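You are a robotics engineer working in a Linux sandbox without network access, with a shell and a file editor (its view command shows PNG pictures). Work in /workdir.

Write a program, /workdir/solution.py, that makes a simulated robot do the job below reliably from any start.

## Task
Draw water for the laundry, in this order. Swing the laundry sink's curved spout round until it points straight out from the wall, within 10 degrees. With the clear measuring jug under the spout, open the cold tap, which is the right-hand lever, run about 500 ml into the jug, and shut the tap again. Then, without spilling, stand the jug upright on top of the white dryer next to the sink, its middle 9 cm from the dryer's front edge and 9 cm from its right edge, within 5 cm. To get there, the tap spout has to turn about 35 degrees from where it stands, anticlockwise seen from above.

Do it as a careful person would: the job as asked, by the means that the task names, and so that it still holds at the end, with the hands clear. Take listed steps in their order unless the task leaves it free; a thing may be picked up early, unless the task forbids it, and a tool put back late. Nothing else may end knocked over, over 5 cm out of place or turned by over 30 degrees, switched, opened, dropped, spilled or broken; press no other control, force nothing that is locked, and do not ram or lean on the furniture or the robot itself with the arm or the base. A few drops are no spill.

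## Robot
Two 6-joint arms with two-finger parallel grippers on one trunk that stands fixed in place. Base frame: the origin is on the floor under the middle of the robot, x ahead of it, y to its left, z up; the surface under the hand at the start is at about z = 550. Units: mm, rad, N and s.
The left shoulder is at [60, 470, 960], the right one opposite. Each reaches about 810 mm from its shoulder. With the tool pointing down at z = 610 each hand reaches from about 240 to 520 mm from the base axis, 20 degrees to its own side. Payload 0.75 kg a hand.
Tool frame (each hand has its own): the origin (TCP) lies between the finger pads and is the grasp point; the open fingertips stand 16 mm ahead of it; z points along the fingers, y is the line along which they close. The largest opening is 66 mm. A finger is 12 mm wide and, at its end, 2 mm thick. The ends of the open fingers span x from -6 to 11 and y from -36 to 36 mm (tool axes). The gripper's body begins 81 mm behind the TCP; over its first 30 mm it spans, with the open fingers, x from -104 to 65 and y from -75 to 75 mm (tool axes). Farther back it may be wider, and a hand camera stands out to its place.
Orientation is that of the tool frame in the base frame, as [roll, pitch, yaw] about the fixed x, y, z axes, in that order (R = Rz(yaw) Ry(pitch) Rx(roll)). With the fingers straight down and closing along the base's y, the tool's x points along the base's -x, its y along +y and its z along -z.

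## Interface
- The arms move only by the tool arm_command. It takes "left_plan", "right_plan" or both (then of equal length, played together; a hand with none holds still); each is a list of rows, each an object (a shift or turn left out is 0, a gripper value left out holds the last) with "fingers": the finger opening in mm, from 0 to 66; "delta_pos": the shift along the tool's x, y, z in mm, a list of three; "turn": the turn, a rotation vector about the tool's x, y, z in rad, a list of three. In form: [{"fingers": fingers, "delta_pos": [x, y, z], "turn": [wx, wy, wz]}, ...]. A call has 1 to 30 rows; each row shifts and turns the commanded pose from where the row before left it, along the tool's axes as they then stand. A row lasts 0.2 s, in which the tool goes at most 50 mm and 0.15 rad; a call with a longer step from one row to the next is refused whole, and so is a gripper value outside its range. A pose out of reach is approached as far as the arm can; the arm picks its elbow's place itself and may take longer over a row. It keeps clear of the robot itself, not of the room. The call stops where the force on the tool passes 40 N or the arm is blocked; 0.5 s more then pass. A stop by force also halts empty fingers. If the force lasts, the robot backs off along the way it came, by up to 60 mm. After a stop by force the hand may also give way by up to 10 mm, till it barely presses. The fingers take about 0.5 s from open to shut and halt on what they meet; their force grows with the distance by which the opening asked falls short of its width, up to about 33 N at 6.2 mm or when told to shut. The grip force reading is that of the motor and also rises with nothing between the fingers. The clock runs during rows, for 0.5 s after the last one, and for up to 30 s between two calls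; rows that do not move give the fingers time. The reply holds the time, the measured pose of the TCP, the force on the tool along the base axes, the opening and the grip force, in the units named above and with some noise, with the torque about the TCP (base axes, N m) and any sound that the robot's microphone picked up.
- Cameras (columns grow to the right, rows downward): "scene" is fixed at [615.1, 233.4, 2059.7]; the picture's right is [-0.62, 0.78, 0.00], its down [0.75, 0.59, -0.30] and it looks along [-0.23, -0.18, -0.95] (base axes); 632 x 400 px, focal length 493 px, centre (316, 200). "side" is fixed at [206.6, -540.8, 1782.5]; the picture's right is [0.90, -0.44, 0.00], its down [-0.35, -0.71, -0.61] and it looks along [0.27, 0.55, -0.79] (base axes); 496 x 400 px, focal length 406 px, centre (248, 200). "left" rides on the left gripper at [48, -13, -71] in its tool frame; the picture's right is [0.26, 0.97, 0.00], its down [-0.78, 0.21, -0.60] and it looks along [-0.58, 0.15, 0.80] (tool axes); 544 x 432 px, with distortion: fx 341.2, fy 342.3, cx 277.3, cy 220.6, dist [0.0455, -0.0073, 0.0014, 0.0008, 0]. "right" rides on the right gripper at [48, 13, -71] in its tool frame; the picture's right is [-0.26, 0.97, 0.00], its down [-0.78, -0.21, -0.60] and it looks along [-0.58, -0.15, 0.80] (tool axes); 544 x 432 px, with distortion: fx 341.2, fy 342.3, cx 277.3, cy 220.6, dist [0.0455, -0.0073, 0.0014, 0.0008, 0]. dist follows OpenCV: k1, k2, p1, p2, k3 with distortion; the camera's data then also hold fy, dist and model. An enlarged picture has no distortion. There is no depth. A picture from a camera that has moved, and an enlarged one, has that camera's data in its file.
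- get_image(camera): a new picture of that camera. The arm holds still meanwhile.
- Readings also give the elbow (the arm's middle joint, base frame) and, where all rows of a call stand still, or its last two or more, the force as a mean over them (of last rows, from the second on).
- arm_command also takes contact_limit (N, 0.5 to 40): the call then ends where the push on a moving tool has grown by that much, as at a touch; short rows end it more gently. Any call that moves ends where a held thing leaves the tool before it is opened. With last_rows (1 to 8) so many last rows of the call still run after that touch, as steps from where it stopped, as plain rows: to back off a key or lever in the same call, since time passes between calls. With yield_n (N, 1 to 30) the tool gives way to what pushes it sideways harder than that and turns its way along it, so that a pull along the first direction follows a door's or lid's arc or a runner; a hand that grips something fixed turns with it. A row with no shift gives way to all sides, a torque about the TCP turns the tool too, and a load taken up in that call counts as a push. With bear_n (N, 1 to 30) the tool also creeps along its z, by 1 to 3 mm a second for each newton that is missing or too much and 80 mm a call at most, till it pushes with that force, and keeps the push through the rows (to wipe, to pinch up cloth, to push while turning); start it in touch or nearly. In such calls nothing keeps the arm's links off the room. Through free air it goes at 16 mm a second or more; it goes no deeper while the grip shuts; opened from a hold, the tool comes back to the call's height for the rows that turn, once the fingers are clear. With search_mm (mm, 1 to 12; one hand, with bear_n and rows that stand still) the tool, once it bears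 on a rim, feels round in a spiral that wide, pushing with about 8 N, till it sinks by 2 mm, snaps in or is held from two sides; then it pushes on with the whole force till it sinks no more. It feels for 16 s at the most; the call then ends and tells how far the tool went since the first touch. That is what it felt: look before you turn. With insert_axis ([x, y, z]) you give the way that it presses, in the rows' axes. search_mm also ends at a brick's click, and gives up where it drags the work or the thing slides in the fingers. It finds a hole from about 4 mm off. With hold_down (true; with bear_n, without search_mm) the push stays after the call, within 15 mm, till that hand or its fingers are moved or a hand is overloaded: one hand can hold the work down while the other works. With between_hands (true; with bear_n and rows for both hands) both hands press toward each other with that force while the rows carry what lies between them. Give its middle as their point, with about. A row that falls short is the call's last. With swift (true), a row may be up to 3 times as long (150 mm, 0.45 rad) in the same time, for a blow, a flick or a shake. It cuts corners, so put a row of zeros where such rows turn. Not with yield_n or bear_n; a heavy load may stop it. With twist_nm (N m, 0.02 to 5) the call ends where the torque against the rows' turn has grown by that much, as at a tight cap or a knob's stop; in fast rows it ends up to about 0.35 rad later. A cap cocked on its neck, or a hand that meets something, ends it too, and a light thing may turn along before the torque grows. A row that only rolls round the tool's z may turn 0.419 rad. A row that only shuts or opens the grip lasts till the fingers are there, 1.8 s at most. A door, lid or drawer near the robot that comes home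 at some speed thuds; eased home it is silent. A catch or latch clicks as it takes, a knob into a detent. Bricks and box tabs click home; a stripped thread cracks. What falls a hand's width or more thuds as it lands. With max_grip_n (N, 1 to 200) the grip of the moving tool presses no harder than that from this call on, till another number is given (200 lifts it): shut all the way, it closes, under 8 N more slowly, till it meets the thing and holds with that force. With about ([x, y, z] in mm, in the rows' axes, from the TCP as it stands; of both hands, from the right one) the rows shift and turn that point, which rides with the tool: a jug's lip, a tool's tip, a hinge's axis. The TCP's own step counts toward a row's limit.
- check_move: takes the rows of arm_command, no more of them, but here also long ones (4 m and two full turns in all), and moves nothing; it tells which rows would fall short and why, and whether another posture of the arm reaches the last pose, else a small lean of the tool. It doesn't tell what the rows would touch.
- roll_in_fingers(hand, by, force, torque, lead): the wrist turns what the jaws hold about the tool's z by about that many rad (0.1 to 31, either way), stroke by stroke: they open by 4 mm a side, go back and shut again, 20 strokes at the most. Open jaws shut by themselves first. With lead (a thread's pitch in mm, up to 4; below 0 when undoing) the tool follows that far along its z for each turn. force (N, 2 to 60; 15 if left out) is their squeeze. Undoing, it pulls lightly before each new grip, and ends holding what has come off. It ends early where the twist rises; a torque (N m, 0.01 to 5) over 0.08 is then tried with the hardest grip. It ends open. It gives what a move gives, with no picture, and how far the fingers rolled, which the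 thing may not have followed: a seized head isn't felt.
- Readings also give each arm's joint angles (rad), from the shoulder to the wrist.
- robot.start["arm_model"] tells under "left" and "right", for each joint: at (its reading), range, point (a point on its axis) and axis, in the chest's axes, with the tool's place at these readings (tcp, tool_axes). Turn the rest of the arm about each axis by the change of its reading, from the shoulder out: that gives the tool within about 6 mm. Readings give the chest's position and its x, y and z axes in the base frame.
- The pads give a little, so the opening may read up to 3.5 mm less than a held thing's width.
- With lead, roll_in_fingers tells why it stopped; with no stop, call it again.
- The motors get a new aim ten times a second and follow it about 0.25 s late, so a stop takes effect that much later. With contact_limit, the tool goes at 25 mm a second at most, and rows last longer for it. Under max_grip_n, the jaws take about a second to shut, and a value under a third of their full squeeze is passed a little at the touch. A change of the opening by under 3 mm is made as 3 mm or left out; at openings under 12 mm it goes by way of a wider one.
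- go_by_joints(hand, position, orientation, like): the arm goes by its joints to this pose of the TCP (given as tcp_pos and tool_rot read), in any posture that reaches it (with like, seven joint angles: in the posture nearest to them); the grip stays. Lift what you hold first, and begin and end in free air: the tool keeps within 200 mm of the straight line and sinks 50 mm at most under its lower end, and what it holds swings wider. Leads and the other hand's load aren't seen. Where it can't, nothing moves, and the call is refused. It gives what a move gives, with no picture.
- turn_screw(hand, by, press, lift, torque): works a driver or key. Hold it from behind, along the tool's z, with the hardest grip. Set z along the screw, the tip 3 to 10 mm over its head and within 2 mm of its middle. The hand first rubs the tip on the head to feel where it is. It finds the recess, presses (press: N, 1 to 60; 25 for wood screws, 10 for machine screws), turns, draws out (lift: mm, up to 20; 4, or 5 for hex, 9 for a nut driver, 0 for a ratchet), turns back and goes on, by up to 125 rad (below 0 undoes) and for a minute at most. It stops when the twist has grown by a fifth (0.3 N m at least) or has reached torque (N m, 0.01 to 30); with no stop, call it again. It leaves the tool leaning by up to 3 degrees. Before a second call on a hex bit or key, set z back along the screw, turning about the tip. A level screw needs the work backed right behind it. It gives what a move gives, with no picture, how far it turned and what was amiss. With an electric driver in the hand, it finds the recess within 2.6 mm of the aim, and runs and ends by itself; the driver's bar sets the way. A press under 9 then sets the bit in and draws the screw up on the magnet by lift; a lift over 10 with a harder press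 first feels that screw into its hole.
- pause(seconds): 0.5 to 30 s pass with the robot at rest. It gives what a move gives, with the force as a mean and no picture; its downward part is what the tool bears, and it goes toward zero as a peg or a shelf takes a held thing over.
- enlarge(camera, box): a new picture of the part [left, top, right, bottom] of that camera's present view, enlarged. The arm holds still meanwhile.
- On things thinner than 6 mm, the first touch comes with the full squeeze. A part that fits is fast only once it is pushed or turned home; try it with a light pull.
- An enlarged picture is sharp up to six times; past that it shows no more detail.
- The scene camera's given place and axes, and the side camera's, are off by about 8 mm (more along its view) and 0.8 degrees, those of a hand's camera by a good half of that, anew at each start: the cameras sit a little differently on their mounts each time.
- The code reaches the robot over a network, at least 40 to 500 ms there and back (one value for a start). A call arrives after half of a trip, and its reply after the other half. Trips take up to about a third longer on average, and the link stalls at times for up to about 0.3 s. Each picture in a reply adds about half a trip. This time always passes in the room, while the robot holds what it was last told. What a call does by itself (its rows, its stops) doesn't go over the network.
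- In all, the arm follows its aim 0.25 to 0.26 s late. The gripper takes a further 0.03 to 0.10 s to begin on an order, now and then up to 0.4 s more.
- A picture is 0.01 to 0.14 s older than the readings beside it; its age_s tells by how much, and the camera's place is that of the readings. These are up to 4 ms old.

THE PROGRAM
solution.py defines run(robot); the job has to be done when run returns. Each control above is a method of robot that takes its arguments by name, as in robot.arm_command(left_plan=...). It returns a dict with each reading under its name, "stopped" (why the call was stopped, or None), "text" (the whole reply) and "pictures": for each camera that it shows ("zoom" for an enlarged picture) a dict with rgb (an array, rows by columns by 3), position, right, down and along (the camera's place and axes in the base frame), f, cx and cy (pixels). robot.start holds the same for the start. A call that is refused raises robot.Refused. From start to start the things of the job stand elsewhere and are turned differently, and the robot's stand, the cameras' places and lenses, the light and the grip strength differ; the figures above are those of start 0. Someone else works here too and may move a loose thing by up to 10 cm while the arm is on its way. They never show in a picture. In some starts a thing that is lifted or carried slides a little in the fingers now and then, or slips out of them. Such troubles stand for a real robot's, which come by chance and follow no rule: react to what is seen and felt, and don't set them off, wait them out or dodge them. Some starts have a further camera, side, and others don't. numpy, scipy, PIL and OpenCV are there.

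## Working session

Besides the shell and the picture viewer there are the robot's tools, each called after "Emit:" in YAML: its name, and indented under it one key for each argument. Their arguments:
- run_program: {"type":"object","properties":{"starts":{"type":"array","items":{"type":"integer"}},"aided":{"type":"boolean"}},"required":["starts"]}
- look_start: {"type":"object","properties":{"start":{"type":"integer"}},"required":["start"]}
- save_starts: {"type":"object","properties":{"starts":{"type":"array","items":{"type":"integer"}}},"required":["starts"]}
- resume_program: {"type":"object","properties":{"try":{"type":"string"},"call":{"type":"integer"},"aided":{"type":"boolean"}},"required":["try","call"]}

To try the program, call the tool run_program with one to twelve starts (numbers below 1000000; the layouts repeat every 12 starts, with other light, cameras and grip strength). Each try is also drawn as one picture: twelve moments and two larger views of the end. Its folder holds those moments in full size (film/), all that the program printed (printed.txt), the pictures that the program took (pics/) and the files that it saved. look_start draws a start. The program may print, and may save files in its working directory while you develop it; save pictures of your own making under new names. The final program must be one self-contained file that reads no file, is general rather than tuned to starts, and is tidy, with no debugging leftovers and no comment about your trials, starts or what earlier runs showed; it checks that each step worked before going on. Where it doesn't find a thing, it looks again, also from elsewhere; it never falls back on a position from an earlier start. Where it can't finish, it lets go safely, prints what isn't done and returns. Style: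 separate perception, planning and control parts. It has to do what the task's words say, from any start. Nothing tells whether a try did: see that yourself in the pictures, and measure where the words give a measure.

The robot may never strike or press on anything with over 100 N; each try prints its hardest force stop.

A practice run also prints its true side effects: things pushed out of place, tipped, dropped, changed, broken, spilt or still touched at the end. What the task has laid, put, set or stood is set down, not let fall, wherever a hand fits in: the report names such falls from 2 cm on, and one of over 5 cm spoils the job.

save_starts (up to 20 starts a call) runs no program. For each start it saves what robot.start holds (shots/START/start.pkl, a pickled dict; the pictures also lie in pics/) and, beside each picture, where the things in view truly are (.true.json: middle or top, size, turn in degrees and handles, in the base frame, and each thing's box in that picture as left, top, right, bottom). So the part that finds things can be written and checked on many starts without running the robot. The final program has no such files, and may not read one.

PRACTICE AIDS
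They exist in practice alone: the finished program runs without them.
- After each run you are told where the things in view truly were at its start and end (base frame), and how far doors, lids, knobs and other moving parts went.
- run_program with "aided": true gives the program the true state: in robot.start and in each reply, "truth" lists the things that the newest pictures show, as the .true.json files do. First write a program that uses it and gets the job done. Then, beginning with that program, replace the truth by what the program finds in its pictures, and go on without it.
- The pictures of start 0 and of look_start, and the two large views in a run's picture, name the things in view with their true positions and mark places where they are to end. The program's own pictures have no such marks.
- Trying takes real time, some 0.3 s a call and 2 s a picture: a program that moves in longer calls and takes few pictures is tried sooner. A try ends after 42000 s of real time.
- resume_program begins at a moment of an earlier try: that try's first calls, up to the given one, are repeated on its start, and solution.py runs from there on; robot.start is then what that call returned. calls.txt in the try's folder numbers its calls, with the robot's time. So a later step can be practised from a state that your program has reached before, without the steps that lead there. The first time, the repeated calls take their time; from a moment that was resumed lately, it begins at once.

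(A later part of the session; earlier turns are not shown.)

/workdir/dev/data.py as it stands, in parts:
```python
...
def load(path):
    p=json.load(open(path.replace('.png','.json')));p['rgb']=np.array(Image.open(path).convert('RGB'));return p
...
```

```bash
cd /workdir; cat dev/build.py dev/x_full.py dev/x_exp.py dev/x_fault.py dev/brief.py; ls; ls runs 2>/dev/null | tail -30
```

```text
import sys,glob,os,re
d=os.path.dirname(os.path.abspath(__file__))
parts=[open(f).read().rstrip('\n') for f in sorted(glob.glob(d+'/src/*.py'))]
lib='\n\n\n'.join(parts)+'\n'
open(d+'/lib.py','w').write(lib)
final=''.join(l for l in lib.splitlines(True) if not l.rstrip().endswith('# dev') and not re.match(r'\s*(self|job)\.note\(',l))
open(d+'/final.py','w').write(final)
if len(sys.argv)>1:
    open(d+'/../solution.py','w').write(final if sys.argv[1]=='final' else lib+'\n\n'+open(d+'/hooks.py').read()+'\n\n'+open(d+'/'+sys.argv[1]).read())
def run(robot):
    r,J=noted(robot)
    do(r,J)
def run(robot):
    P=_json.load(open('/workdir/dev/exp.json'))
    r,J=noted(robot); arm=J.arm; J.survey(); J.swing_spout(); J.fill_jug(); out=open('exp.txt','w')
    def true():
        t=r.truth['measuring jug']; p,R=arm.pose(); c=(np.array(t['centre'])-p)@R; h=(np.array(t['handles'][0])-p)@R
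        a=np.arctan2(c[0]-h[0],c[2]-h[2])+radians(84.6); tips=np.array([13.5,0,72])+tool_axes(np.pi,a)@(np.array([0,0,16])-c)
        return np.degrees(a),tips,t
    def say(k):
        a,tips,t=true(); print(f"{k} #{r.n-1} t={arm.clock:.1f} seat {a:.1f} tips {tips[0]:.1f} {tips[2]:.1f} tilt {t['tilt']} foot {t['foot_top_z'][0]} w={arm.width} ez={(arm.pose()[0]-arm.goal_pose()[0])[2]:.1f}",file=out,flush=True)
    for tilt,height,time in P:
        seat=Seat(radians(tilt),height); pose=held(J.jug,seat.hold)
        arm.go(backed_off(pose,75)); arm.line(backed_off(pose,12),15); arm.settle()
        arm.line(pose,6); say(f'at{tilt}'); arm.grip(0); say('grip')
        J.withdraw_left_camera()
        arm.weight=Jug.weight(J.volume); arm.weight_at=(45*UP-seat.hold[0])@seat.hold[1]
        arm.line(raised(pose,40),4); J.eye.look(); say('lift')
        def cp(place):
            axes=rot_z(bearing(arm.shoulder-place)); return place+axes@seat.hold[0],axes@seat.hold[1]
        low,high=way_out_of_sink(arm.shoulder,J.jug.origin)
        arm.line(cp(low)); J.eye.look(); say('low'); last=true()[0]; t0=arm.clock; i=0
        while arm.clock-t0<time:
            i+=1; arm.line(cp(low+[0,40*np.sin(i*np.pi/3),20*np.cos(i*np.pi/3)-20]),15)
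            a,h,t=true()
            if abs(a-last)>1.5: J.eye.look(); say('SLID'); last=a
            else: say('.')
            if t['tilt']>35: return
        a,tips,t=true(); J.seat=Seat(radians(a),tips[2]); arm.line(carry_pose(arm.shoulder,J.jug.origin+HOVER*UP,J.seat,0)); J.stand_jug(J.jug.origin); say('stood')
        arm.go(J.in_sink()); J.jug=J.locate_jug()
def run(robot):
    """faults chosen by the start's tap place and jug yaw"""
    r,J=noted(robot)
    fault=open('/workdir/dev/fault.txt').read().split()
    y=round(robot.start['right_tcp_pos'][1]); print('fault',fault)
    count={}
    def nth(k): count[k]=count.get(k,0)+1; return count[k]
    if 'short' in fault:
        ww=J.watch_water
        def w(lead): return ww(lead+(5 if nth('w')==1 else 0))
        J.watch_water=w
    cs=J.check_seat
    def c():
        n=nth('s')
        if 'drop' in fault and n==1:
            J.arm.line(raised(J.arm.goal_pose(),-25),5); J.arm.grip(30); J.arm.line(backed_off(J.arm.goal_pose(),65)); J.arm.grip(0)
        cs()
        if 'slid' in fault and n==3:
            J.seat.slide=lambda:50
    J.check_seat=c
    if 'off' in fault:
        sj=J.stand_jug
        def s(place):
            if place[2]>800 and nth('o')==1:
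                place=place+[-10,-50,0]; J.carry_to(place+HOVER*UP,12)
            sj(place)
        J.stand_jug=s
    do(r,J)
import sys,re,glob
for d in sorted(sum((glob.glob('/workdir/runs/'+a+'*') for a in sys.argv[1:]),[])):
    L=[l.rstrip() for l in open(d+'/notes.txt')]; out=[]; water=[]
    for l in L:
        w=l.split(); k=w[2]; body=l.split(k,1)[1].split('|')[0].strip()
        if k=='water': water.append(round(float(w[3]))); continue
        if k=='jug':
            m=re.match(r'\[(.*?)\] yaw (\S+) (\S+)(?: true \[(.*?)\] yaw (\S+))?',body); p=[float(x) for x in m[1].split()]
            if m[4]: t=[float(x) for x in m[4].split()]; out.append(f'j{m[3][1:]}({p[0]-t[0]:.0f},{p[1]-t[1]:.0f},{(int(m[2])-int(m[5])+180)%360-180})')
            else: out.append(f'j{m[3][1:]}')
        elif k=='seat':
            b=body.split(); out.append(f'S{float(b[0]):.0f}/{float(b[1]):.0f}{b[2][1:]}'+(f'[{float(b[6]):.0f},t{b[4]}]' if len(b)>6 else '')+('' if 13.5<float(re.search(r'w=(\S+)',l)[1])<14.7 else 'w'+re.search(r'w=(\S+)',l)[1]))
        elif k=='lever': b=body.split(); out.append(f'L{b[0]}@{b[1]}'+(f'[{b[3]}]' if len(b)>3 else ''))
        elif k in('spout','left','flow','placed','sink'): out.append(k+':'+body.replace(' ','/'))
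        elif k=='dryer': out.append('dryer:'+','.join(re.findall(r'-?\d+\.?\d*',body)[i] for i in (0,1,3,4,5)))
        elif k in('lower','rest','released') and 'foot' in body: b=body.split(); out.append(f'{k}(t{b[1]},z{float(b[5]):.0f})')
        elif k in('pinch','pressed','rest'): out.append(k.upper())
    print(d.split('/')[-1],L[-1].split()[0]+'s',' '.join(out),'| water',water[:2],water[-5:])
dev
pics
runs
shots
solution.py
start0
023_start6
024_start11
024_start13
024_start2
024_start4
024_start5
024_start7
025_start7
025_start9
026_start7
026_start9
027_start100
027_start101
027_start102
027_start103
027_start104
027_start105
027_start106
027_start107
027_start108
027_start109
027_start110
027_start111
028_start106
028_start111
029_start106
030_start106
031_start106
031_start111
031_start6
```

```bash
cd /workdir; for d in runs/029* runs/030* runs/031*; do echo == $d; grep -v '^\.' $d/exp.txt | cut -c1-110; done; python3 dev/brief.py 024 | cut -c1-900
```

```text
== runs/029_start106
== runs/030_start106
== runs/031_start106
at30 #113 t=130.9 seat 30.5 tips 40.8 59.5 tilt 0 foot 550.0 w=66.0 ez=1.6
grip #114 t=132.4 seat 30.4 tips 45.2 57.2 tilt 0 foot 550.0 w=12.3 ez=-0.7
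lift #118 t=138.9 seat 30.0 tips 46.4 56.5 tilt 0 foot 586.0 w=12.3 ez=-4.3
low #120 t=141.8 seat 30.1 tips 46.4 56.7 tilt 0 foot 721.0 w=12.3 ez=0.4
SLID #128 t=151.6 seat 33.9 tips 47.7 61.7 tilt 3 foot 705.0 w=12.9 ez=4.4
stood #160 t=196.8 seat 34.9 tips 95.5 125.9 tilt 0 foot 550.0 w=66.0 ez=-0.6
at35 #176 t=215.3 seat 35.2 tips 43.0 63.3 tilt 0 foot 550.0 w=66.0 ez=0.5
grip #177 t=216.8 seat 35.0 tips 45.4 61.2 tilt 0 foot 550.0 w=13.2 ez=-1.5
lift #181 t=223.3 seat 34.8 tips 45.6 61.0 tilt 0 foot 587.0 w=13.2 ez=-3.7
low #183 t=226.1 seat 35.0 tips 46.2 60.1 tilt 0 foot 723.0 w=13.2 ez=1.8
SLID #186 t=228.9 seat 38.9 tips 47.0 65.2 tilt 4 foot 683.0 w=14.1 ez=4.0
stood #224 t=282.1 seat 40.3 tips 101.7 124.6 tilt 0 foot 550.0 w=65.7 ez=-0.7
at45 #240 t=301.2 seat 45.3 tips 45.5 83.1 tilt 0 foot 550.0 w=65.7 ez=0.2
grip #241 t=302.7 seat 45.3 tips 46.8 81.1 tilt 0 foot 550.0 w=14.1 ez=-1.7
lift #245 t=309.2 seat 44.9 tips 47.1 81.1 tilt 1 foot 586.0 w=14.1 ez=-3.6
low #247 t=311.9 seat 45.2 tips 46.9 80.1 tilt 0 foot 723.0 w=14.1 ez=0.7
stood #283 t=361.8 seat 45.6 tips 106.9 135.1 tilt 0 foot 550.0 w=65.7 ez=0.3
== runs/031_start111
at30 #127 t=129.7 seat 31.2 tips 44.2 62.3 tilt 0 foot 550.0 w=66.0 ez=4.2
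grip #128 t=131.1 seat 31.0 tips 51.1 61.4 tilt 0 foot 550.0 w=12.5 ez=3.2
lift #132 t=137.8 seat 30.8 tips 48.0 62.7 tilt 2 foot 584.0 w=12.5 ez=-0.4
low #134 t=140.7 seat 30.0 tips 48.7 58.1 tilt 3 foot 712.0 w=12.5 ez=-0.6
SLID #141 t=147.9 seat 34.0 tips 48.5 63.0 tilt 5 foot 705.0 w=13.4 ez=2.6
SLID #157 t=166.1 seat 36.6 tips 46.8 66.8 tilt 15 foot 634.0 w=13.6 ez=-2.3
SLID #173 t=184.8 seat 38.9 tips 49.8 68.1 tilt 10 foot 688.0 w=13.9 ez=0.9
stood #179 t=195.7 seat 26.4 tips 116.1 108.3 tilt 0 foot 550.0 w=65.6 ez=-12.3
at35 #195 t=212.6 seat 35.9 tips 43.9 67.0 tilt 0 foot 550.0 w=65.6 ez=4.0
grip #196 t=214.0 seat 35.2 tips 49.7 64.9 tilt 0 foot 550.0 w=13.2 ez=2.0
lift #200 t=220.5 seat 35.0 tips 48.7 65.7 tilt 1 foot 584.0 w=13.2 ez=-2.2
low #202 t=222.9 seat 35.4 tips 45.1 64.2 tilt 0 foot 721.0 w=13.2 ez=2.8
SLID #228 t=252.8 seat 38.7 tips 48.1 67.6 tilt 3 foot 705.0 w=13.6 ez=5.8
stood #246 t=277.6 seat 39.1 tips 96.7 128.2 tilt 0 foot 550.0 w=66.0 ez=0.6
at45 #260 t=292.9 seat 45.0 tips 47.4 81.0 tilt 0 foot 550.0 w=66.0 ez=-1.8
grip #261 t=294.4 seat 44.9 tips 47.0 79.6 tilt 0 foot 550.0 w=14.3 ez=-3.2
lift #265 t=301.0 seat 45.3 tips 46.8 80.2 tilt 1 foot 582.0 w=14.3 ez=-8.1
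low #267 t=303.4 seat 44.6 tips 45.7 79.5 tilt 0 foot 722.0 w=14.3 ez=0.3
SLID #283 t=321.5 seat 101.4 tips 58.1 122.1 tilt 56 foot 587.0 w=15.8 ez=2.0
== runs/031_start6
at30 #121 t=120.7 seat 30.7 tips 36.4 60.8 tilt 0 foot 550.0 w=66.0 ez=2.9
grip #122 t=122.1 seat 30.3 tips 41.5 59.6 tilt 0 foot 550.0 w=12.5 ez=1.7
lift #126 t=128.4 seat 33.4 tips 42.1 63.6 tilt 4 foot 573.0 w=13.0 ez=-3.4
low #128 t=130.8 seat 38.2 tips 41.3 69.4 tilt 8 foot 698.0 w=13.6 ez=5.0
stood #171 t=184.9 seat 38.4 tips 91.6 130.7 tilt 0 foot 550.0 w=66.0 ez=2.2
at35 #187 t=201.2 seat 35.2 tips 40.2 63.2 tilt 0 foot 550.0 w=66.0 ez=0.4
grip #188 t=202.7 seat 35.2 tips 41.9 62.4 tilt 0 foot 550.0 w=13.2 ez=-0.5
lift #192 t=208.9 seat 35.0 tips 42.0 61.7 tilt 0 foot 584.0 w=13.2 ez=-6.0
low #194 t=211.3 seat 34.8 tips 42.2 60.5 tilt 0 foot 721.0 w=13.2 ez=-0.7
stood #236 t=265.9 seat 34.9 tips 91.7 124.6 tilt 0 foot 550.0 w=65.9 ez=-0.5
at45 #252 t=282.5 seat 45.4 tips 40.9 84.7 tilt 0 foot 550.0 w=65.9 ez=1.8
grip #253 t=284.1 seat 45.1 tips 44.7 82.3 tilt 0 foot 550.0 w=14.5 ez=-0.6
lift #257 t=290.4 seat 46.4 tips 43.4 83.6 tilt 1 foot 584.0 w=14.3 ez=-2.5
low #259 t=292.8 seat 46.0 tips 42.5 83.4 tilt 1 foot 721.0 w=14.3 ez=2.5
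stood #298 t=342.6 seat 46.8 tips 102.8 137.0 tilt 0 foot 550.0 w=65.9 ez=1.4
024_start11 153.3s sink:scene/0.69 dryer:-545.,382.4,0.44,90.,90. spout:-34.00/0.83 spout:2.00/0.74 left:0.72 left:0.62 j.54(3,0,-1) j.64(3,1,-1) PINCH j.70(3,1,-1) j.56(3,1,1) j.66(4,1,1) L-0.60@0.96[0.0] j.71(4,2,0) flow:22.21/0.98 L-0.20@0.96[0.8] PRESSED L-1.60@0.95[-0.0] PRESSED L-1.20@0.95[-0.0] j.51(4,1,1) j.61(4,1,1) j.46(12,0,-1) S45/81.38[45,t1] S44/82.40[46,t1] S45/81.45[46,t1] S44/83.31[46,t1] S45/82.42[46,t2] S45/82.34[46,t1] lower(t1,z854) rest(t1,z849) released(t0,z850) j.42(5,4,14) placed:7.31 | water [18, 48] [429, 437, 510, 510, 505]
024_start13 194.4s sink:scene/0.70 dryer:-547.,382.4,0.47,77.9,72.1 spout:-34.00/0.84 spout:2.00/0.75 left:0.70 left:0.57 j.53(-0,0,-1) j.64(0,0,0) PINCH j.55(0,1,-1) j.59(3,2,1) j.70(3,2,0) PINCH j.10(45,-39,-77) j.51(2,2,1) j.58(3,1,1) PINCH j.48(2,2,1) j.58(4,1,0) j.65(4,1,0) L-0.20@0.93[0.0] j.64(3,1,0) flow:21.29/0.80 L1.20@0.93[1.8] PRESSED L-1.20@0.93[-0.0] PRESSED L-0.80@0.93[-0.0] j.50(4,0,0) j.60(4,1,0) j.51(12,3,0) S44/83.45[46,t1] S46/84.47[46,t1] S46/84.35[46,t1] S46/84.36[46,t1] S44/84.37[46,t1] S44/83.43[46,t3] lower(t2,z849) rest(t0,z850) released(t0,z850) j.46(4,4,14) placed:30.29 | water [26, 48] [403, 446, 505, 505, 505]
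024_start2 164.7s sink:scene/0.74 dryer:-545.,382.4,0.53,90.,90. spout:-35.00/0.84 spout:2.00/0.71 left:0.73 left:0.62 j.56(3,0,0) j.67(3,0,0) PINCH j.71(3,0,-1) j.57(2,1,1) j.64(2,1,1) L-0.40@0.96[0.0] j.71(5,-0,0) flow:22.70/0.07 L1.80@0.96[2.4] PRESSED L-0.60@0.95[-0.0] PRESSED L-0.80@0.95[-0.0] j.52(2,1,1) j.61(3,0,1) j.43(1,3,1) S44/82.48[45,t1] S45/83.50[45,t1] S45/83.34[45,t0] S45/83.40[45,t1] S44/83.43[46,t1] S46/82.32[46,t1] lower(t0,z854) rest(t1,z849) released(t0,z850) j.40(6,4,14) placed:10.19 | water [33, 62] [420, 437, 497, 497, 497]
024_start4 151.8s sink:scene/0.72 dryer:-545.,382.4,0.51,86.,89.9 spout:-35.50/0.77 spout:1.50/0.62 left:0.71 left:0.60 j.49(3,-1,0) j.58(3,-0,0) PINCH j.69(4,1,0) j.53(2,1,0) j.60(3,1,0) L-1.20@0.97[0.0] j.71(3,2,0) flow:22.40/0.79 L-2.40@0.96[-0.0] PRESSED L-2.60@0.96[-0.0] j.48(3,1,0) j.56(3,1,0) j.43(7,2,0) S44/86.40[45,t1] S46/87.41[45,t1] S45/85.29[45,t0] S46/86.30[45,t1] S42/88.33[46,t0] S41/88.36[45,t3] lower(t4,z852) rest(t0,z850) released(t0,z850) j.37(4,3,14) placed:9.71 | water [0, 48] [412, 441, 505, 501, 501]
024_start5 177.2s sink:scene/0.65 dryer:-545.,382.4,0.51,90.,90. spout:-33.00/0.77 spout:-1.00/0.60 left:0.74 left:0.63 j.55(3,-0,-1) j.65(3,-0,-1) PINCH j.16(-7,-28,-33) j.62(4,0,1) j.70(5,0,0) PINCH j.70(4,1,0) j.59(4,1,0) j.66(4,1,1) L0.00@0.96[0.0] j.75(5,1,-1) flow:21.41/0.86 L1.80@0.96[2.0] PRESSED L-0.20@0.94[-0.0] PRESSED L-0.20@0.94[-0.0] j.53(4,1,0) j.62(4,1,0) j.44(26,15,22) S45/78.23[46,t1] S46/76.22[46,t1] S45/78.22[45,t1] S45/78.15[46,t1] S45/78.22[46,t1] S49/86.16[45,t1] lower(t1,z869) rest(t2,z848) rest(t2,z848) rest(t3,z847) released(t0,z850) j.40(4,3,14) placed:8.25 | water [18, 37] [399, 424, 492, 497, 497]
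024_start7 242.5s sink:scene/0.63 dryer:-545.,382.4,0.50,90.,90. spout:-37.50/0.83 spout:2.00/0.71 left:0.72 left:0.63 j.57(3,-0,0) j.66(3,0,0) PINCH j.72(3,0,-1) j.62(3,2,1) j.69(3,2,1) L0.00@0.97[0.0] j.77(4,2,0) flow:19.22/0.75 L1.60@0.98[1.8] PRESSED L-0.40@0.97[0.4] PRESSED L-0.80@0.97[-0.0] j.57(3,2,1) j.64(3,2,1) j.38(22,21,21) left:0.64 left:0.62 j.57(3,2,1) j.65(4,2,1) j.39(25,24,23) left:0.68 left:0.61 j.58(4,2,1) j.66(4,2,1) j.37(27,26,24) left:0.68 left:0.59 j.58(3,2,1) j.64(4,2,1) j.38(25,25,23) left:0.67 left:0.61 j.57(3,2,1) j.65(4,2,1) j.39(32,28,23) left:0.69 left:0.62 j.58(4,2,2) j.65(4,2,1) j.39(28,28,25) left:0.61 left:0.57 j.58(3,2,1) j.64(4,2,1) j.35(27,27,25) released(t0,z550) | water [0, 37] [395, 416, 492, 497, 492]grep: runs/029_start106/exp.txt: No such file or directory
grep: runs/030_start106/exp.txt: No such file or directory
```

```bash
cd /workdir; cat dev/hooks.py; cat dev/src/20_vision.py; tail -42 runs/024_start13/notes.txt | cut -c1-170
```

```text
import pickle as _pickle, json as _json
np.set_printoptions(precision=1, suppress=True, linewidth=200)
class Tap:
    "logs every call (without pixels) and keeps the newest truth"
    def __init__(s, robot):
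        s._r=robot; s.start=robot.start; s.Refused=robot.Refused; s.truth={}; s.n=0; s.tag=''
        if 'arm_model' not in s.start:
            s.start=dict(s.start); s.start['arm_model']=_pickle.load(open('/workdir/shots/8/start.pkl','rb'))['arm_model']
        s._log('start',{},s.start)
    def _log(s,name,k,r):
        for t in r.get('truth',[]): s.truth[t['name']]=t
        q={a:b for a,b in r.items() if a!='pictures'}; q['pictures']={c:{a:b for a,b in p.items() if a!='rgb'} for c,p in r.get('pictures',{}).items()}
        with open('log.pkl','ab') as f: _pickle.dump((s.n,s.tag,name,k,q),f)
        s.n+=1
    def __getattr__(s,name):
        f=getattr(s._r,name)
        def g(**k):
            r=f(**k); s._log(name,k,r)
            if r.get('stopped'): print('STOP',s.n-1,s.tag,r['stopped'])
            return r
        return g
def show(A,name):
    p,R=A.pose(); g=A.chain.pose(A.goal+A.offset)[0]
    print(f'{name}: t={A.clock} p={p} e={p-g} dq={np.degrees(A.read-A.goal).round(2).tolist()} F={A.force} w={A.width} q={np.degrees(A.read).round(0)}')
def true_jug(r):
    t=r.truth['measuring jug']; y=radians(t['yaw']); return Frame(t['centre'][0]-13.5*np.cos(y),t['centre'][1]-13.5*np.sin(y),y)
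def snapshot(J):
    d=lambda o,skip:{k:v for k,v in o.__dict__.items() if k not in skip}
    def plain(v): return ('S',v.tilt,v.height) if isinstance(v,Seat) else ('F',type(v).__name__,v.origin.copy(),v.yaw) if isinstance(v,Frame) else v
    return _pickle.dumps(dict(job={k:plain(v) for k,v in d(J,('robot','arm','left','eye','left_eye','note','dials')).items() if not isinstance(v,(View,Arm,Eye)) and not hasattr(v,'robot') and not callable(v)},
        arm=d(J.arm,('robot','chain','reply')),left=d(J.left,('robot','chain','reply')),eye=d(J.eye,('robot','arm','view')),left_eye=d(J.left_eye,('robot','arm','view'))))
def restore(J,run,call):
    with open(f'/workdir/runs/{run}/states.pkl','rb') as f:
        while True:
            n,s=_pickle.load(f)
            if n==call: break
    s=_pickle.loads(s)
    for k,v in s['job'].items(): setattr(J,k,globals()[v[1]](v[2][0],v[2][1],v[3],v[2][2]) if isinstance(v,tuple) and len(v)==4 and isinstance(v[0],str) else v)
    if J.seat: J.seat=Seat(*J.seat[1:])
    for k in('arm','left','eye','left_eye'): getattr(J,k).__dict__.update(s[k])
    J.robot.n=call+1
def in_hand(r,A):
    t=r.truth['measuring jug']; p,R=A.pose(); c=(np.array(t['centre'])-p)@R; h=(np.array(t['handles'][0])-p)@R
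    return f"tilt {t['tilt']} seat {np.degrees(np.arctan2(c[0]-h[0],c[2]-h[2]))+84.6:.1f} foot {t['foot_top_z'][0]} tool {np.degrees(np.arccos(-R[2,2])):.1f}"
def noted(robot):
    r=Tap(robot); J=Job(r); out=open('notes.txt','w')
    def note(*w):
        A=J.arm; r.tag=w[0]; w=list(w); extra=''
        with open('states.pkl','ab') as f: _pickle.dump((r.n-1,snapshot(J)),f)
        if w[0]=='jug' and J.sink is not None:
            j=w[1]; w[1]=f'{J.sink.to_local(j.origin)[:2]} yaw {np.degrees(j.yaw-J.sink.yaw):.0f}'
            if 'measuring jug' in r.truth and 'tap spout' in r.truth:
                t=true_jug(r); extra=f" true {t.origin[:2]-r.truth['tap spout']['pivot'][:2]} yaw {np.degrees(t.yaw):.0f} tilt {r.truth['measuring jug']['tilt']}"
        elif w[0] in('seat','rest','lower','released') and 'measuring jug' in r.truth: extra=' '+in_hand(r,A)
        if w[0] in('lever','water','lead','closed','pressed') and 'cold tap' in r.truth: extra=f" true {r.truth['cold tap'].get('now')}"
        s=' '.join(f'{x:.2f}' if isinstance(x,float) else str(x) for x in w)+extra
        if w[0] not in('jug','water','lever','left','dryer','spout','pinch','sink','flow','placed'):
            p=A.pose()[0]; s+=f' | e={p-A.pose(A.goal+A.offset)[0]} F={A.force.round(0)} w={A.width} q={np.degrees(A.read).round(0).astype(int).tolist()}'
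        print(f'{max(A.clock,J.left.clock):5.1f} #{r.n-1}',s,file=out,flush=True)
    J.note=note
    return r,J
# --------------------------------------------------------------------------------------
# Perception: matching outlines to pictures
# --------------------------------------------------------------------------------------

class Outline:
    """Points on edges, with their tangents.

    `light` is 1 where the picture is brighter to the left of the tangent, -1 where it is
    darker there, and 0 where it may be either, or a thin line.
    """

    def __init__(self, points, tangents, light=0):
        self.points = np.asarray(points, float)
        self.tangents = np.asarray(tangents, float)
        self.light = np.zeros(len(self.points)) + light

    @classmethod
    def path(cls, corners, spacing, light=0):
        corners = np.asarray(corners, float)
        steps = np.diff(corners, axis=0)
        run = np.r_[0, np.cumsum(np.linalg.norm(steps, axis=1))]
        count = max(1, round(run[-1] / spacing))
        at = (np.arange(count) + 0.5) * run[-1] / count
        points = np.column_stack([np.interp(at, run, axis) for axis in corners.T])
        return cls(points, unit(steps[np.searchsorted(run, at) - 1]), light)

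    def __add__(self, other):
        return Outline(np.vstack([self.points, other.points]),
                       np.vstack([self.tangents, other.tangents]),
                       np.r_[self.light, other.light])

    def only(self, keep):
        return Outline(self.points[keep], self.tangents[keep], self.light[keep])

    def placed(self, origin, axes):
        return Outline(self.points @ axes.T + origin, self.tangents @ axes.T, self.light)


def arc(x, y, z, radius, first=0.0, last=2 * np.pi, count=49):
    angles = np.linspace(first, last, count)
    return np.column_stack([x + radius * np.cos(angles), y + radius * np.sin(angles),
                            np.full(count, z)])


def tube(corners, eye, spacing, half_width, half_depth, light=0):
    """The two sides of a bent tube as an eye sees them; its width lies along y."""
    core = Outline.path(corners, spacing)
    across = unit(np.cross(core.tangents, core.points - eye))
    deep = unit(np.cross(core.tangents, [0, 1, 0]))
    wide = np.cross(deep, core.tangents)
    a, b = (half * np.sum(across * axis, axis=1, keepdims=True)
            for half, axis in ((half_width, wide), (half_depth, deep)))
    side = (half_width * a * wide + half_depth * b * deep) / np.hypot(a, b)
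    return (Outline(core.points + side, core.tangents, light)
            + Outline(core.points - side, core.tangents, -light))


class View:
    """A picture, freed of distortion, with its camera's pose and its edges."""

    def __init__(self, picture):
        self.position = np.array(picture["position"], float)
        left, _, right = np.linalg.svd(
            np.column_stack([picture["right"], picture["down"], picture["along"]]))
        self.axes = left @ right
        self.focal = np.array([picture["f"], picture.get("fy", picture["f"])])
        self.centre = np.array([picture["cx"], picture["cy"]]) - 0.5
        self.rgb = np.asarray(picture["rgb"])
        self.size = np.array(self.rgb.shape[1::-1])
        if "dist" in picture:
            lens = np.diag(np.r_[self.focal, 1])
            lens[:2, 2] = self.centre
            maps = cv2.initUndistortRectifyMap(lens, np.array(picture["dist"], float), None, lens,
                                               tuple(self.size.tolist()), cv2.CV_32FC1)
            self.rgb = cv2.remap(self.rgb, *maps, cv2.INTER_CUBIC, borderMode=cv2.BORDER_REPLICATE)
        self.grey = np.log(self.rgb.astype(np.float32).mean(axis=2) + 30)
        self.free = np.ones(self.grey.shape, np.float32)
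        self.match = 0.0
        self._edges = {}

    def edges(self, blur=0.0):
        """Per pixel: the way the brightness rises, and the lie of fine lines as a double angle.

        Both level off at 1, so that the faint edges of clear plastic count as much as bold ones.
        """
        if 0.0 not in self._edges:
            sharp = smooth(self.grey, 0.9)
            rise_y, rise_x = np.gradient(sharp)
            rise = np.dstack([rise_x, rise_y]) / (np.hypot(rise_x, rise_y) + 0.02)[..., None]
            dy, dx = np.gradient(sharp - smooth(self.grey, 2.5))
            xx, yy, xy = (smooth(product, 1.3) for product in (dx * dx, dy * dy, dx * dy))
            grain = np.percentile(xx + yy, 35) + 2e-8
            lines = np.dstack([xx - yy, 2 * xy]) / (xx + yy + 5 * grain)[..., None]
            self._edges[0.0] = np.dstack([rise, lines]) * self.free[..., None]
        if blur not in self._edges:
            self._edges[blur] = smooth(self._edges[0.0], blur)
        return self._edges[blur]

    def tint(self):
        """Per pixel: green over red, which water raises."""
        red, green, _ = np.moveaxis(np.log(smooth(self.rgb.astype(np.float32), 1.2) + 4), 2, 0)
        return green - red

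    def move(self, error):
        self.position = self.position + error[:3]
        self.axes = from_rotvec(error[3:]) @ self.axes

    def hide(self, corners):
        """Leave out what a convex shape in the room covers."""
        hull = cv2.convexHull(np.round(self.project(corners)).astype(np.int32))
        self.free = cv2.fillPoly(self.free.copy(), [hull], 0)
        self._edges = {}
        return self

    def project(self, points):
        local = (np.asarray(points, float) - self.position) @ self.axes
        return self.centre + self.focal * local[..., :2] / np.maximum(local[..., 2:], 1.0)

    def shows(self, points):
        return sample(self.free, self.project(points)) > 0.5

    def trace(self, points, tangents):
        """Pixels of edge points, and the direction to their left in the picture."""
        pixels = self.project(points)
        ahead = self.project(points + tangents) - pixels
        return pixels, unit(ahead[..., ::-1] * [1, -1] + 1e-9)

    def evidence(self, pixels, normals, light=0, blur=0.0):
        """How well an edge shows at these pixels, from -1 to 1."""
        field = sample(self.edges(blur), pixels)
        x, y = normals[..., 0], normals[..., 1]
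        return np.where(light, light * (field[..., 0] * x + field[..., 1] * y),
                        field[..., 2] * (x * x - y * y) + field[..., 3] * 2 * x * y)

    def score(self, outline, blur=0.0):
        pixels, normals = self.trace(outline.points, outline.tangents)
        return self.evidence(pixels, normals, outline.light, blur).mean()


def smooth(image, sigma):
    return cv2.GaussianBlur(image, (0, 0), sigma)


def sample(image, pixels):
    """Values between the pixels; zero outside the picture."""
    spots = np.clip(pixels, -9, 9999).astype(np.float32)
    rows = spots.reshape(-1, spots.shape[-2] if spots.ndim > 1 else 1, 2)
    values = cv2.remap(image, rows, None, cv2.INTER_LINEAR)
    return values.reshape(spots.shape[:-1] + image.shape[2:])


def grid(*axes):
    return np.stack(np.meshgrid(*axes, indexing="ij"), axis=-1).reshape(-1, len(axes))


def span(half, step):
    return np.arange(-(half // step), half // step + 1) * step


def scan(view, outline, origins, axes, blur):
    """Mean evidence for an outline at each of many placements."""
    scores = []
    for first in range(0, len(origins), 1000):
        turned = np.swapaxes(axes[first:first + 1000], 1, 2)
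        points = outline.points @ turned + origins[first:first + 1000, None]
        scores.append(view.evidence(*view.trace(points, outline.tangents @ turned),
                                    blur=blur).mean(axis=1))
    return np.concatenate(scores)


def refine(model, start, mean, covariance, reaches=(5, 4, 3, 2, 2)):
    """Draw outlines onto the nearest edges, under a Gaussian prior on their parameters.

    `model(parameters, guess)` lists pairs of view and outline, where `guess` settles which
    points are in sight. Returns the parameters, their covariance and the mean evidence.
    """
    best, prior = np.array(start, float), np.linalg.inv(covariance)
    nudges = np.diag(np.sqrt(np.diag(covariance)) * 1e-3)
    for reach in reaches:
        shifts = np.arange(-reach, reach + 0.01, 0.25)
        slopes, gaps, trust, shown = [], [], [], []
        nudged = [model(best + nudge, best) for nudge in nudges]
        for index, (view, outline) in enumerate(model(best, best)):
            if not len(outline.points):
                continue
            pixels, normals = view.trace(outline.points, outline.tangents)
            profile = view.evidence(pixels[:, None] + shifts[:, None] * normals[:, None],
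                                    normals[:, None], outline.light[:, None])
            peak = (profile - 0.1 * (shifts / reach) ** 2).argmax(axis=1)
            strength = profile[np.arange(len(peak)), peak]
            moved = [pairs[index][1].points for pairs in nudged]
            slopes.append(np.sum((view.project(moved) - pixels) * normals, axis=2).T)
            gaps.append(shifts[peak])
            trust.append(np.clip(strength - 0.1, 0, 0.5) * (np.abs(shifts[peak]) < reach))
            shown.append(profile[:, np.abs(shifts) <= 1].max(axis=1))
        if not gaps:
            return best, covariance, 0.0
        slopes = np.vstack(slopes) / np.diag(nudges)
        gaps, trust, step = np.concatenate(gaps), np.concatenate(trust), np.zeros(len(best))
        for _ in range(4):
            weights = trust / (1 + ((gaps - slopes @ step) / (0.4 * reach)) ** 2) ** 2
            information = slopes.T * weights @ slopes + prior
            step = np.linalg.solve(information, slopes.T * weights @ gaps + prior @ (mean - best))
        best = best + step
    shown = np.concatenate(shown)
    return best, np.linalg.inv(information), shown.sum() / (len(shown) + 8)
108.7 #89 water 102.94 true 28.4
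109.8 #91 water 125.00 true 28.4
111.0 #93 water 145.03 true 28.4
112.2 #95 water 185.10 true 28.4
113.3 #97 water 193.11 true 28.4
114.4 #99 water 221.15 true 28.4
115.6 #101 water 253.21 true 28.4
116.7 #103 water 281.25 true 28.4
117.9 #105 water 305.29 true 28.4
119.0 #107 water 317.31 true 28.4
120.1 #109 water 341.35 true 28.4
121.3 #111 water 377.55 true 28.4
122.4 #113 water 390.31 true 28.4
123.6 #115 water 403.06 true 28.4
124.7 #117 water 445.58 true 28.4
125.9 #118 flow 21.29 0.80
126.7 #119 lead [25.5 -3. ] true 28.4 | e=[-0.3  1.2 -1.8] F=[ 2.  0. -0.] w=10.1 q=[9, 49, 61, -62, -18, 56]
129.2 #120 lead [-0.1 -3. ] true 2.0 | e=[-1.3  2.   0.6] F=[-29.  -6.   7.] w=9.6 q=[8, 57, 44, -88, -17, 89]
129.2 #120 closed true 2.0 | e=[-1.3  2.   0.6] F=[-29.  -6.   7.] w=9.6 q=[8, 57, 44, -88, -17, 89]
131.7 #123 lever 1.20 0.93 true 1.8
136.7 #126 pressed 1.80 true -0.0 | e=[-1.  -0.4 -6.9] F=[-28.  -8.   7.] w=5.3 q=[7, 50, 58, -73, -18, 70]
137.8 #128 lever -1.20 0.93 true -0.0
142.4 #131 pressed 2.40 true -0.0 | e=[0. 0. 0.] F=[-5. -1.  1.] w=5.4 q=[7, 50, 57, -74, -19, 71]
143.5 #133 lever -0.80 0.93 true -0.0
151.3 #140 jug [-186.9   -3.2] yaw -157 0.50 true [-190.6   -3.7] yaw -157 tilt 0
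151.3 #143 jug [-187.   -3.] yaw -157 0.60 true [-190.6   -3.7] yaw -157 tilt 0
151.3 #144 water 505.32 true -0.0
151.3 #145 water 505.32 true -0.0
151.3 #146 water 505.32 true -0.0
151.3 #146 deliver_jug | e=[-1.  -0.9 -0.8] F=[3. 2. 6.] w=65.9 q=[27, 16, 110, 2, 56, 0]
161.8 #151 jug [-178.4   -0.7] yaw -157 0.51 true [-190.6   -3.7] yaw -157 tilt 0
171.7 #158 seat 44.38 82.69 0.45 tilt 1 seat 45.8 foot 582.0 tool 44.8 | e=[-0.7 -1.  -4.1] F=[ 12.   6. -24.] w=14.1 q=[24, 53, 103, 5, -19, -2]
174.6 #160 seat 45.68 84.01 0.47 tilt 1 seat 46.3 foot 722.0 tool 45.4 | e=[1.7 0.8 4.8] F=[ 10.   5. -22.] w=14.1 q=[23, 13, 145, 1, -22, 1]
176.8 #162 seat 45.84 84.26 0.35 tilt 1 seat 45.9 foot 930.0 tool 45.6 | e=[ 0.1 -1.8  1.5] F=[  3.  -0. -19.] w=14.1 q=[23, -20, 129, 2, 28, 0]
179.4 #164 seat 45.62 83.74 0.36 tilt 1 seat 45.8 foot 930.0 tool 45.5 | e=[-1.  -1.8  1. ] F=[-11. -11. -13.] w=14.1 q=[47, -6, 115, 2, 27, 0]
182.3 #166 seat 43.58 83.97 0.37 tilt 1 seat 46.1 foot 914.0 tool 45.2 | e=[-0.2 -1.2 -2.4] F=[-10. -21. -12.] w=14.1 q=[63, 21, 82, 2, 34, 0]
184.4 #168 seat 44.42 82.98 0.43 tilt 3 seat 45.9 foot 870.0 tool 43.4 | e=[-2.7 -0.1 -2.4] F=[-12. -31. -11.] w=14.1 q=[69, 41, 54, 2, 43, 0]
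186.9 #169 lower tilt 2 seat 45.9 foot 849.0 tool 44.2 | e=[-2.3  0.6  0.6] F=[0. 0. 1.] w=14.1 q=[69, 44, 54, 2, 39, 0]
188.9 #170 rest tilt 0 seat 45.1 foot 850.0 tool 44.9 | e=[-2.2  1.4  2.7] F=[-4. -6.  9.] w=14.1 q=[69, 44, 56, 2, 37, 0]
190.4 #171 released tilt 0 seat 43.9 foot 850.0 tool 43.7 | e=[ -2.   -1.1 -10.4] F=[2. 8. 5.] w=65.9 q=[68, 45, 56, 2, 37, -1]
194.4 #175 jug [-470.3  459.5] yaw -97 0.46 true [-474.2  455.6] yaw -111 tilt 0
194.4 #175 placed 30.29
```

```bash
cd /workdir; sed -n 1,50p runs/031_start111/exp.txt | cut -c1-100; cat runs/031_start111/printed.txt | head -20; cat dev/exp.json
```

```text
at30 #127 t=129.7 seat 31.2 tips 44.2 62.3 tilt 0 foot 550.0 w=66.0 ez=4.2
grip #128 t=131.1 seat 31.0 tips 51.1 61.4 tilt 0 foot 550.0 w=12.5 ez=3.2
lift #132 t=137.8 seat 30.8 tips 48.0 62.7 tilt 2 foot 584.0 w=12.5 ez=-0.4
low #134 t=140.7 seat 30.0 tips 48.7 58.1 tilt 3 foot 712.0 w=12.5 ez=-0.6
. #135 t=142.2 seat 30.5 tips 50.1 59.1 tilt 3 foot 704.0 w=12.5 ez=2.5
. #136 t=143.2 seat 30.3 tips 49.1 60.1 tilt 6 foot 675.0 w=12.5 ez=1.5
. #137 t=144.4 seat 30.5 tips 47.8 59.4 tilt 11 foot 653.0 w=12.5 ez=-2.0
. #138 t=145.7 seat 30.5 tips 45.7 59.4 tilt 11 foot 661.0 w=12.5 ez=-3.4
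. #139 t=146.7 seat 30.6 tips 46.2 59.7 tilt 7 foot 693.0 w=12.5 ez=-0.6
SLID #141 t=147.9 seat 34.0 tips 48.5 63.0 tilt 5 foot 705.0 w=13.4 ez=2.6
. #142 t=149.4 seat 33.5 tips 50.3 63.6 tilt 5 foot 695.0 w=13.2 ez=3.9
. #143 t=150.4 seat 34.3 tips 49.0 63.6 tilt 8 foot 664.0 w=13.2 ez=0.9
. #144 t=151.7 seat 33.5 tips 47.4 63.4 tilt 12 foot 644.0 w=13.2 ez=-1.2
. #145 t=152.9 seat 34.0 tips 46.4 63.5 tilt 12 foot 651.0 w=13.2 ez=-4.1
. #146 t=154.0 seat 33.9 tips 47.5 63.6 tilt 8 foot 682.0 w=13.2 ez=-1.5
. #147 t=155.3 seat 33.8 tips 49.7 62.8 tilt 5 foot 702.0 w=13.2 ez=0.4
. #148 t=156.6 seat 34.0 tips 51.0 63.2 tilt 5 foot 695.0 w=13.2 ez=3.0
. #149 t=157.6 seat 33.6 tips 49.8 63.9 tilt 8 foot 665.0 w=13.2 ez=1.7
. #150 t=158.8 seat 33.9 tips 47.8 62.8 tilt 12 foot 643.0 w=13.2 ez=-2.4
. #151 t=160.1 seat 34.0 tips 46.2 62.9 tilt 12 foot 651.0 w=13.2 ez=-4.7
. #152 t=161.2 seat 34.1 tips 46.6 63.7 tilt 9 foot 681.0 w=13.2 ez=-2.3
. #153 t=162.6 seat 33.9 tips 48.8 63.0 tilt 5 foot 702.0 w=13.2 ez=-0.4
. #154 t=163.8 seat 33.6 tips 49.6 63.6 tilt 5 foot 695.0 w=13.2 ez=2.8
. #155 t=164.8 seat 34.3 tips 48.8 64.3 tilt 8 foot 664.0 w=13.2 ez=1.6
SLID #157 t=166.1 seat 36.6 tips 46.8 66.8 tilt 15 foot 634.0 w=13.6 ez=-2.3
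. #158 t=167.5 seat 37.0 tips 45.8 67.0 tilt 14 foot 643.0 w=13.4 ez=-4.1
. #159 t=168.8 seat 36.8 tips 46.9 67.4 tilt 11 foot 671.0 w=13.4 ez=-3.0
. #160 t=170.0 seat 36.9 tips 48.6 66.2 tilt 8 foot 693.0 w=13.4 ez=0.6
. #161 t=171.3 seat 37.1 tips 49.4 66.7 tilt 8 foot 686.0 w=13.4 ez=3.3
. #162 t=172.4 seat 37.5 tips 50.0 66.5 tilt 10 foot 656.0 w=13.4 ez=0.7
. #163 t=173.7 seat 37.5 tips 46.6 66.6 tilt 14 foot 635.0 w=13.4 ez=-2.2
. #164 t=174.9 seat 37.0 tips 46.2 67.5 tilt 15 foot 643.0 w=13.4 ez=-3.5
. #165 t=176.1 seat 36.9 tips 46.3 67.2 tilt 11 foot 672.0 w=13.4 ez=-2.4
. #166 t=177.3 seat 36.8 tips 48.8 66.4 tilt 8 foot 693.0 w=13.4 ez=0.9
. #167 t=178.6 seat 37.0 tips 50.1 66.4 tilt 8 foot 685.0 w=13.4 ez=2.2
. #168 t=179.8 seat 36.8 tips 49.9 65.9 tilt 11 foot 655.0 w=13.4 ez=0.1
. #169 t=181.3 seat 37.2 tips 47.6 66.3 tilt 15 foot 634.0 w=13.4 ez=-2.3
. #170 t=182.5 seat 37.0 tips 46.0 66.6 tilt 15 foot 642.0 w=13.4 ez=-4.2
. #171 t=183.5 seat 36.8 tips 46.4 67.3 tilt 11 foot 672.0 w=13.4 ez=-2.1
SLID #173 t=184.8 seat 38.9 tips 49.8 68.1 tilt 10 foot 688.0 w=13.9 ez=0.9
. #174 t=186.2 seat 39.2 tips 50.1 68.4 tilt 10 foot 678.0 w=13.9 ez=2.5
stood #179 t=195.7 seat 26.4 tips 116.1 108.3 tilt 0 foot 550.0 w=65.6 ez=-12.3
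at35 #195 t=212.6 seat 35.9 tips 43.9 67.0 tilt 0 foot 550.0 w=65.6 ez=4.0
grip #196 t=214.0 seat 35.2 tips 49.7 64.9 tilt 0 foot 550.0 w=13.2 ez=2.0
lift #200 t=220.5 seat 35.0 tips 48.7 65.7 tilt 1 foot 584.0 w=13.2 ez=-2.2
low #202 t=222.9 seat 35.4 tips 45.1 64.2 tilt 0 foot 721.0 w=13.2 ez=2.8
. #203 t=224.4 seat 35.0 tips 48.3 64.8 tilt 1 foot 713.0 w=13.2 ez=5.8
. #204 t=225.4 seat 35.0 tips 48.3 65.1 tilt 1 foot 694.0 w=13.2 ez=6.0
. #205 t=226.7 seat 35.5 tips 46.9 64.8 tilt 1 foot 684.0 w=13.2 ez=6.2
. #206 t=227.9 seat 35.1 tips 45.0 65.0 tilt 0 foot 691.0 w=13.2 ez=3.4
[[30,57,45],[35,62,45],[45,82,40]]
```

```bash
cd /workdir; cat > dev/t28.py <<'E'
import pickle,numpy as np
np.set_printoptions(precision=1,suppress=True,linewidth=200)
f=open('runs/031_start111/log.pkl','rb')
while True:
    try: n,tag,name,k,q=pickle.load(f)
    except EOFError: break
    if 126<=n<=141 or 174<=n<=180 or 200<=n<=207:
        if 'right_joint angles' not in q: continue
        t=[t for t in q.get('truth',[]) if t['name']=='measuring jug']
        print(n,name,np.degrees(q['right_joint angles'])[[0,1,3,4,5,6]],np.array(q['right_tcp_pos']),np.degrees(q['right_tool_rot']),(t[0]['centre'],t[0]['tilt'],t[0]['yaw']) if t else '', len(k.get('right_plan',[])))
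E
python3 dev/t28.py
```

```text
126 arm_command [ 25.8  58.8  92.2  54.8  -0.5 -56.3] [ 538.9 -240.3  628.1] [-178.7   29.4 -152.5] ([592.0, -226.0, 622.0], 0, -157.0) 1
127 arm_command [ 25.8  60.5  89.5  54.3  -0.1 -55.9] [ 546.8 -235.2  623.4] [-179.    30.1 -152.4] ([592.0, -226.0, 622.0], 0, -157.0) 2
128 arm_command [ 25.7  60.7  89.3  54.9   0.  -56.5] [ 547.3 -235.5  621.7] [-179.1   30.  -152.5] ([597.0, -220.0, 622.0], 0, -157.0) 2
129 go_by_joints [ 25.7  60.8  89.2  54.9   0.  -56.5] [ 547.5 -235.4  621.7] [-179.1   30.1 -152.5] ([597.0, -220.0, 622.0], 0, -157.0) 0
130 go_by_joints [ 25.7  60.8  89.2  54.7   0.  -56.2] [ 547.7 -235.2  621.7] [-179.1   30.1 -152.6] ([597.0, -220.0, 622.0], 0, -157.0) 0
131 arm_command [ 25.7  54.8  93.   39.3   2.5 -40.9] [ 544.1 -230.9  657.9] [ 179.4   30.4 -152.4] ([592.0, -215.0, 658.0], 1, -157.0) 11
133 arm_command [ 25.1  16.6 135.6  66.5  -1.4 -70.2] [ 404.5 -313.8  789.9] [-176.7   28.4 -150.8] ([451.0, -299.0, 789.0], 3, -157.0) 9
135 arm_command [ 29.4  19.8 132.2  66.8  -2.1 -70.2] [ 407.4 -282.1  782.6] [-176.2   28.7 -146.8] ([453.0, -265.0, 782.0], 3, -153.0) 3
136 arm_command [ 29.4  23.5 131.9  63.7  -5.4 -67.3] [ 407.6 -293.7  760.9] [-173.3   26.6 -146.5] ([453.0, -278.0, 758.0], 6, -154.0) 2
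137 arm_command [ 25.4  24.2 135.5  65.   -9.4 -68.6] [ 400.5 -341.   748.1] [-169.8   23.8 -150.4] ([447.0, -330.0, 742.0], 11, -160.0) 3
138 arm_command [ 21.1  21.2 138.4  65.4  -9.1 -69.2] [ 396.6 -371.3  756.8] [-170.    23.6 -154.6] ([443.0, -364.0, 751.0], 11, -164.0) 3
139 arm_command [ 21.   16.7 138.9  66.1  -5.4 -69.6] [ 399.3 -358.5  779.4] [-173.3   26.3 -155. ] ([446.0, -350.0, 776.0], 7, -163.0) 2
140 arm_command [ 25.   16.1 135.7  68.5  -1.6 -72.6] [ 405.1 -315.1  792.3] [-176.3   28.7 -150.4] ([452.0, -300.0, 786.0], 5, -156.0) 3
174 arm_command [ 29.2  19.7 132.4  64.7  -2.1 -68.3] [ 407.  -283.8  782.5] [-176.1   28.7 -146.8] ([452.0, -266.0, 767.0], 10, -153.0) 3
175 arm_command [ 25.1  53.9  99.2  67.1 -12.5 -71. ] [ 544.6 -286.7  654.8] [-165.9   30.9 -149.9] ([593.0, -280.0, 641.0], 12, -163.0) 8
176 arm_command [ 24.9  57.1  96.6  66.3 -14.4 -69.7] [ 552.  -292.1  639.6] [-164.4   31.3 -150.5] ([600.0, -283.0, 630.0], 9, -163.0) 7
177 arm_command [ 24.7  59.2  96.   65.  -14.6 -68.6] [ 547.1 -296.5  624.4] [-164.2   30.1 -150.4] ([596.0, -281.0, 628.0], 9, -159.0) 7
178 arm_command [ 24.9  59.8  95.9  65.8 -14.6 -69.5] [ 543.1 -297.   618. ] [-164.2   29.3 -150.3] ([602.0, -285.0, 622.0], 0, -152.0) 2
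179 arm_command [ 24.9  45.7 113.9  65.4 -17.8 -69.1] [ 492.3 -330.5  676.3] [-161.5   26.7 -150. ] ([602.0, -285.0, 622.0], 0, -152.0) 5
180 go_by_joints [ 28.6  16.3 109.1  -0.9  55.9  -3.1] [ 396.  -289.7  857.7] [-179.3   -1.3 -147.9] ([602.0, -285.0, 622.0], 0, -152.0) 0
201 arm_command [ 19.5  15.9 139.3  -3.5  -9.9  -0.5] [ 416.6 -341.7  795.6] [-177.9   34.6 -155.7] ([465.0, -329.0, 794.0], 1, -161.0) 8
203 arm_command [ 23.8  18.9 136.3  -1.8 -10.2  -1.7] [ 419.4 -310.1  788.2] [-178.    34.9 -152. ] ([468.0, -294.0, 787.0], 1, -158.0) 3
204 arm_command [ 23.9  23.1 136.1  -3.4 -14.2  -0.3] [ 418.8 -307.8  768.7] [-178.4   35.1 -151.8] ([467.0, -292.0, 767.0], 1, -157.0) 2
205 arm_command [ 19.6  24.2 138.4  -3.  -17.4  -0.7] [ 417.9 -338.8  759.1] [-178.5   34.8 -156.1] ([467.0, -327.0, 757.0], 1, -161.0) 3
206 arm_command [ 15.3  21.6 140.8  -3.7 -16.8   0.2] [ 415.4 -369.1  766.2] [-178.8   34.4 -160.6] ([465.0, -361.0, 764.0], 0, -166.0) 3
207 arm_command [ 15.1  17.1 141.4  -2.6 -13.3  -0.8] [ 415.9 -371.7  786.1] [-178.3   34.8 -160.9] ([466.0, -364.0, 784.0], 1, -166.0) 2
```

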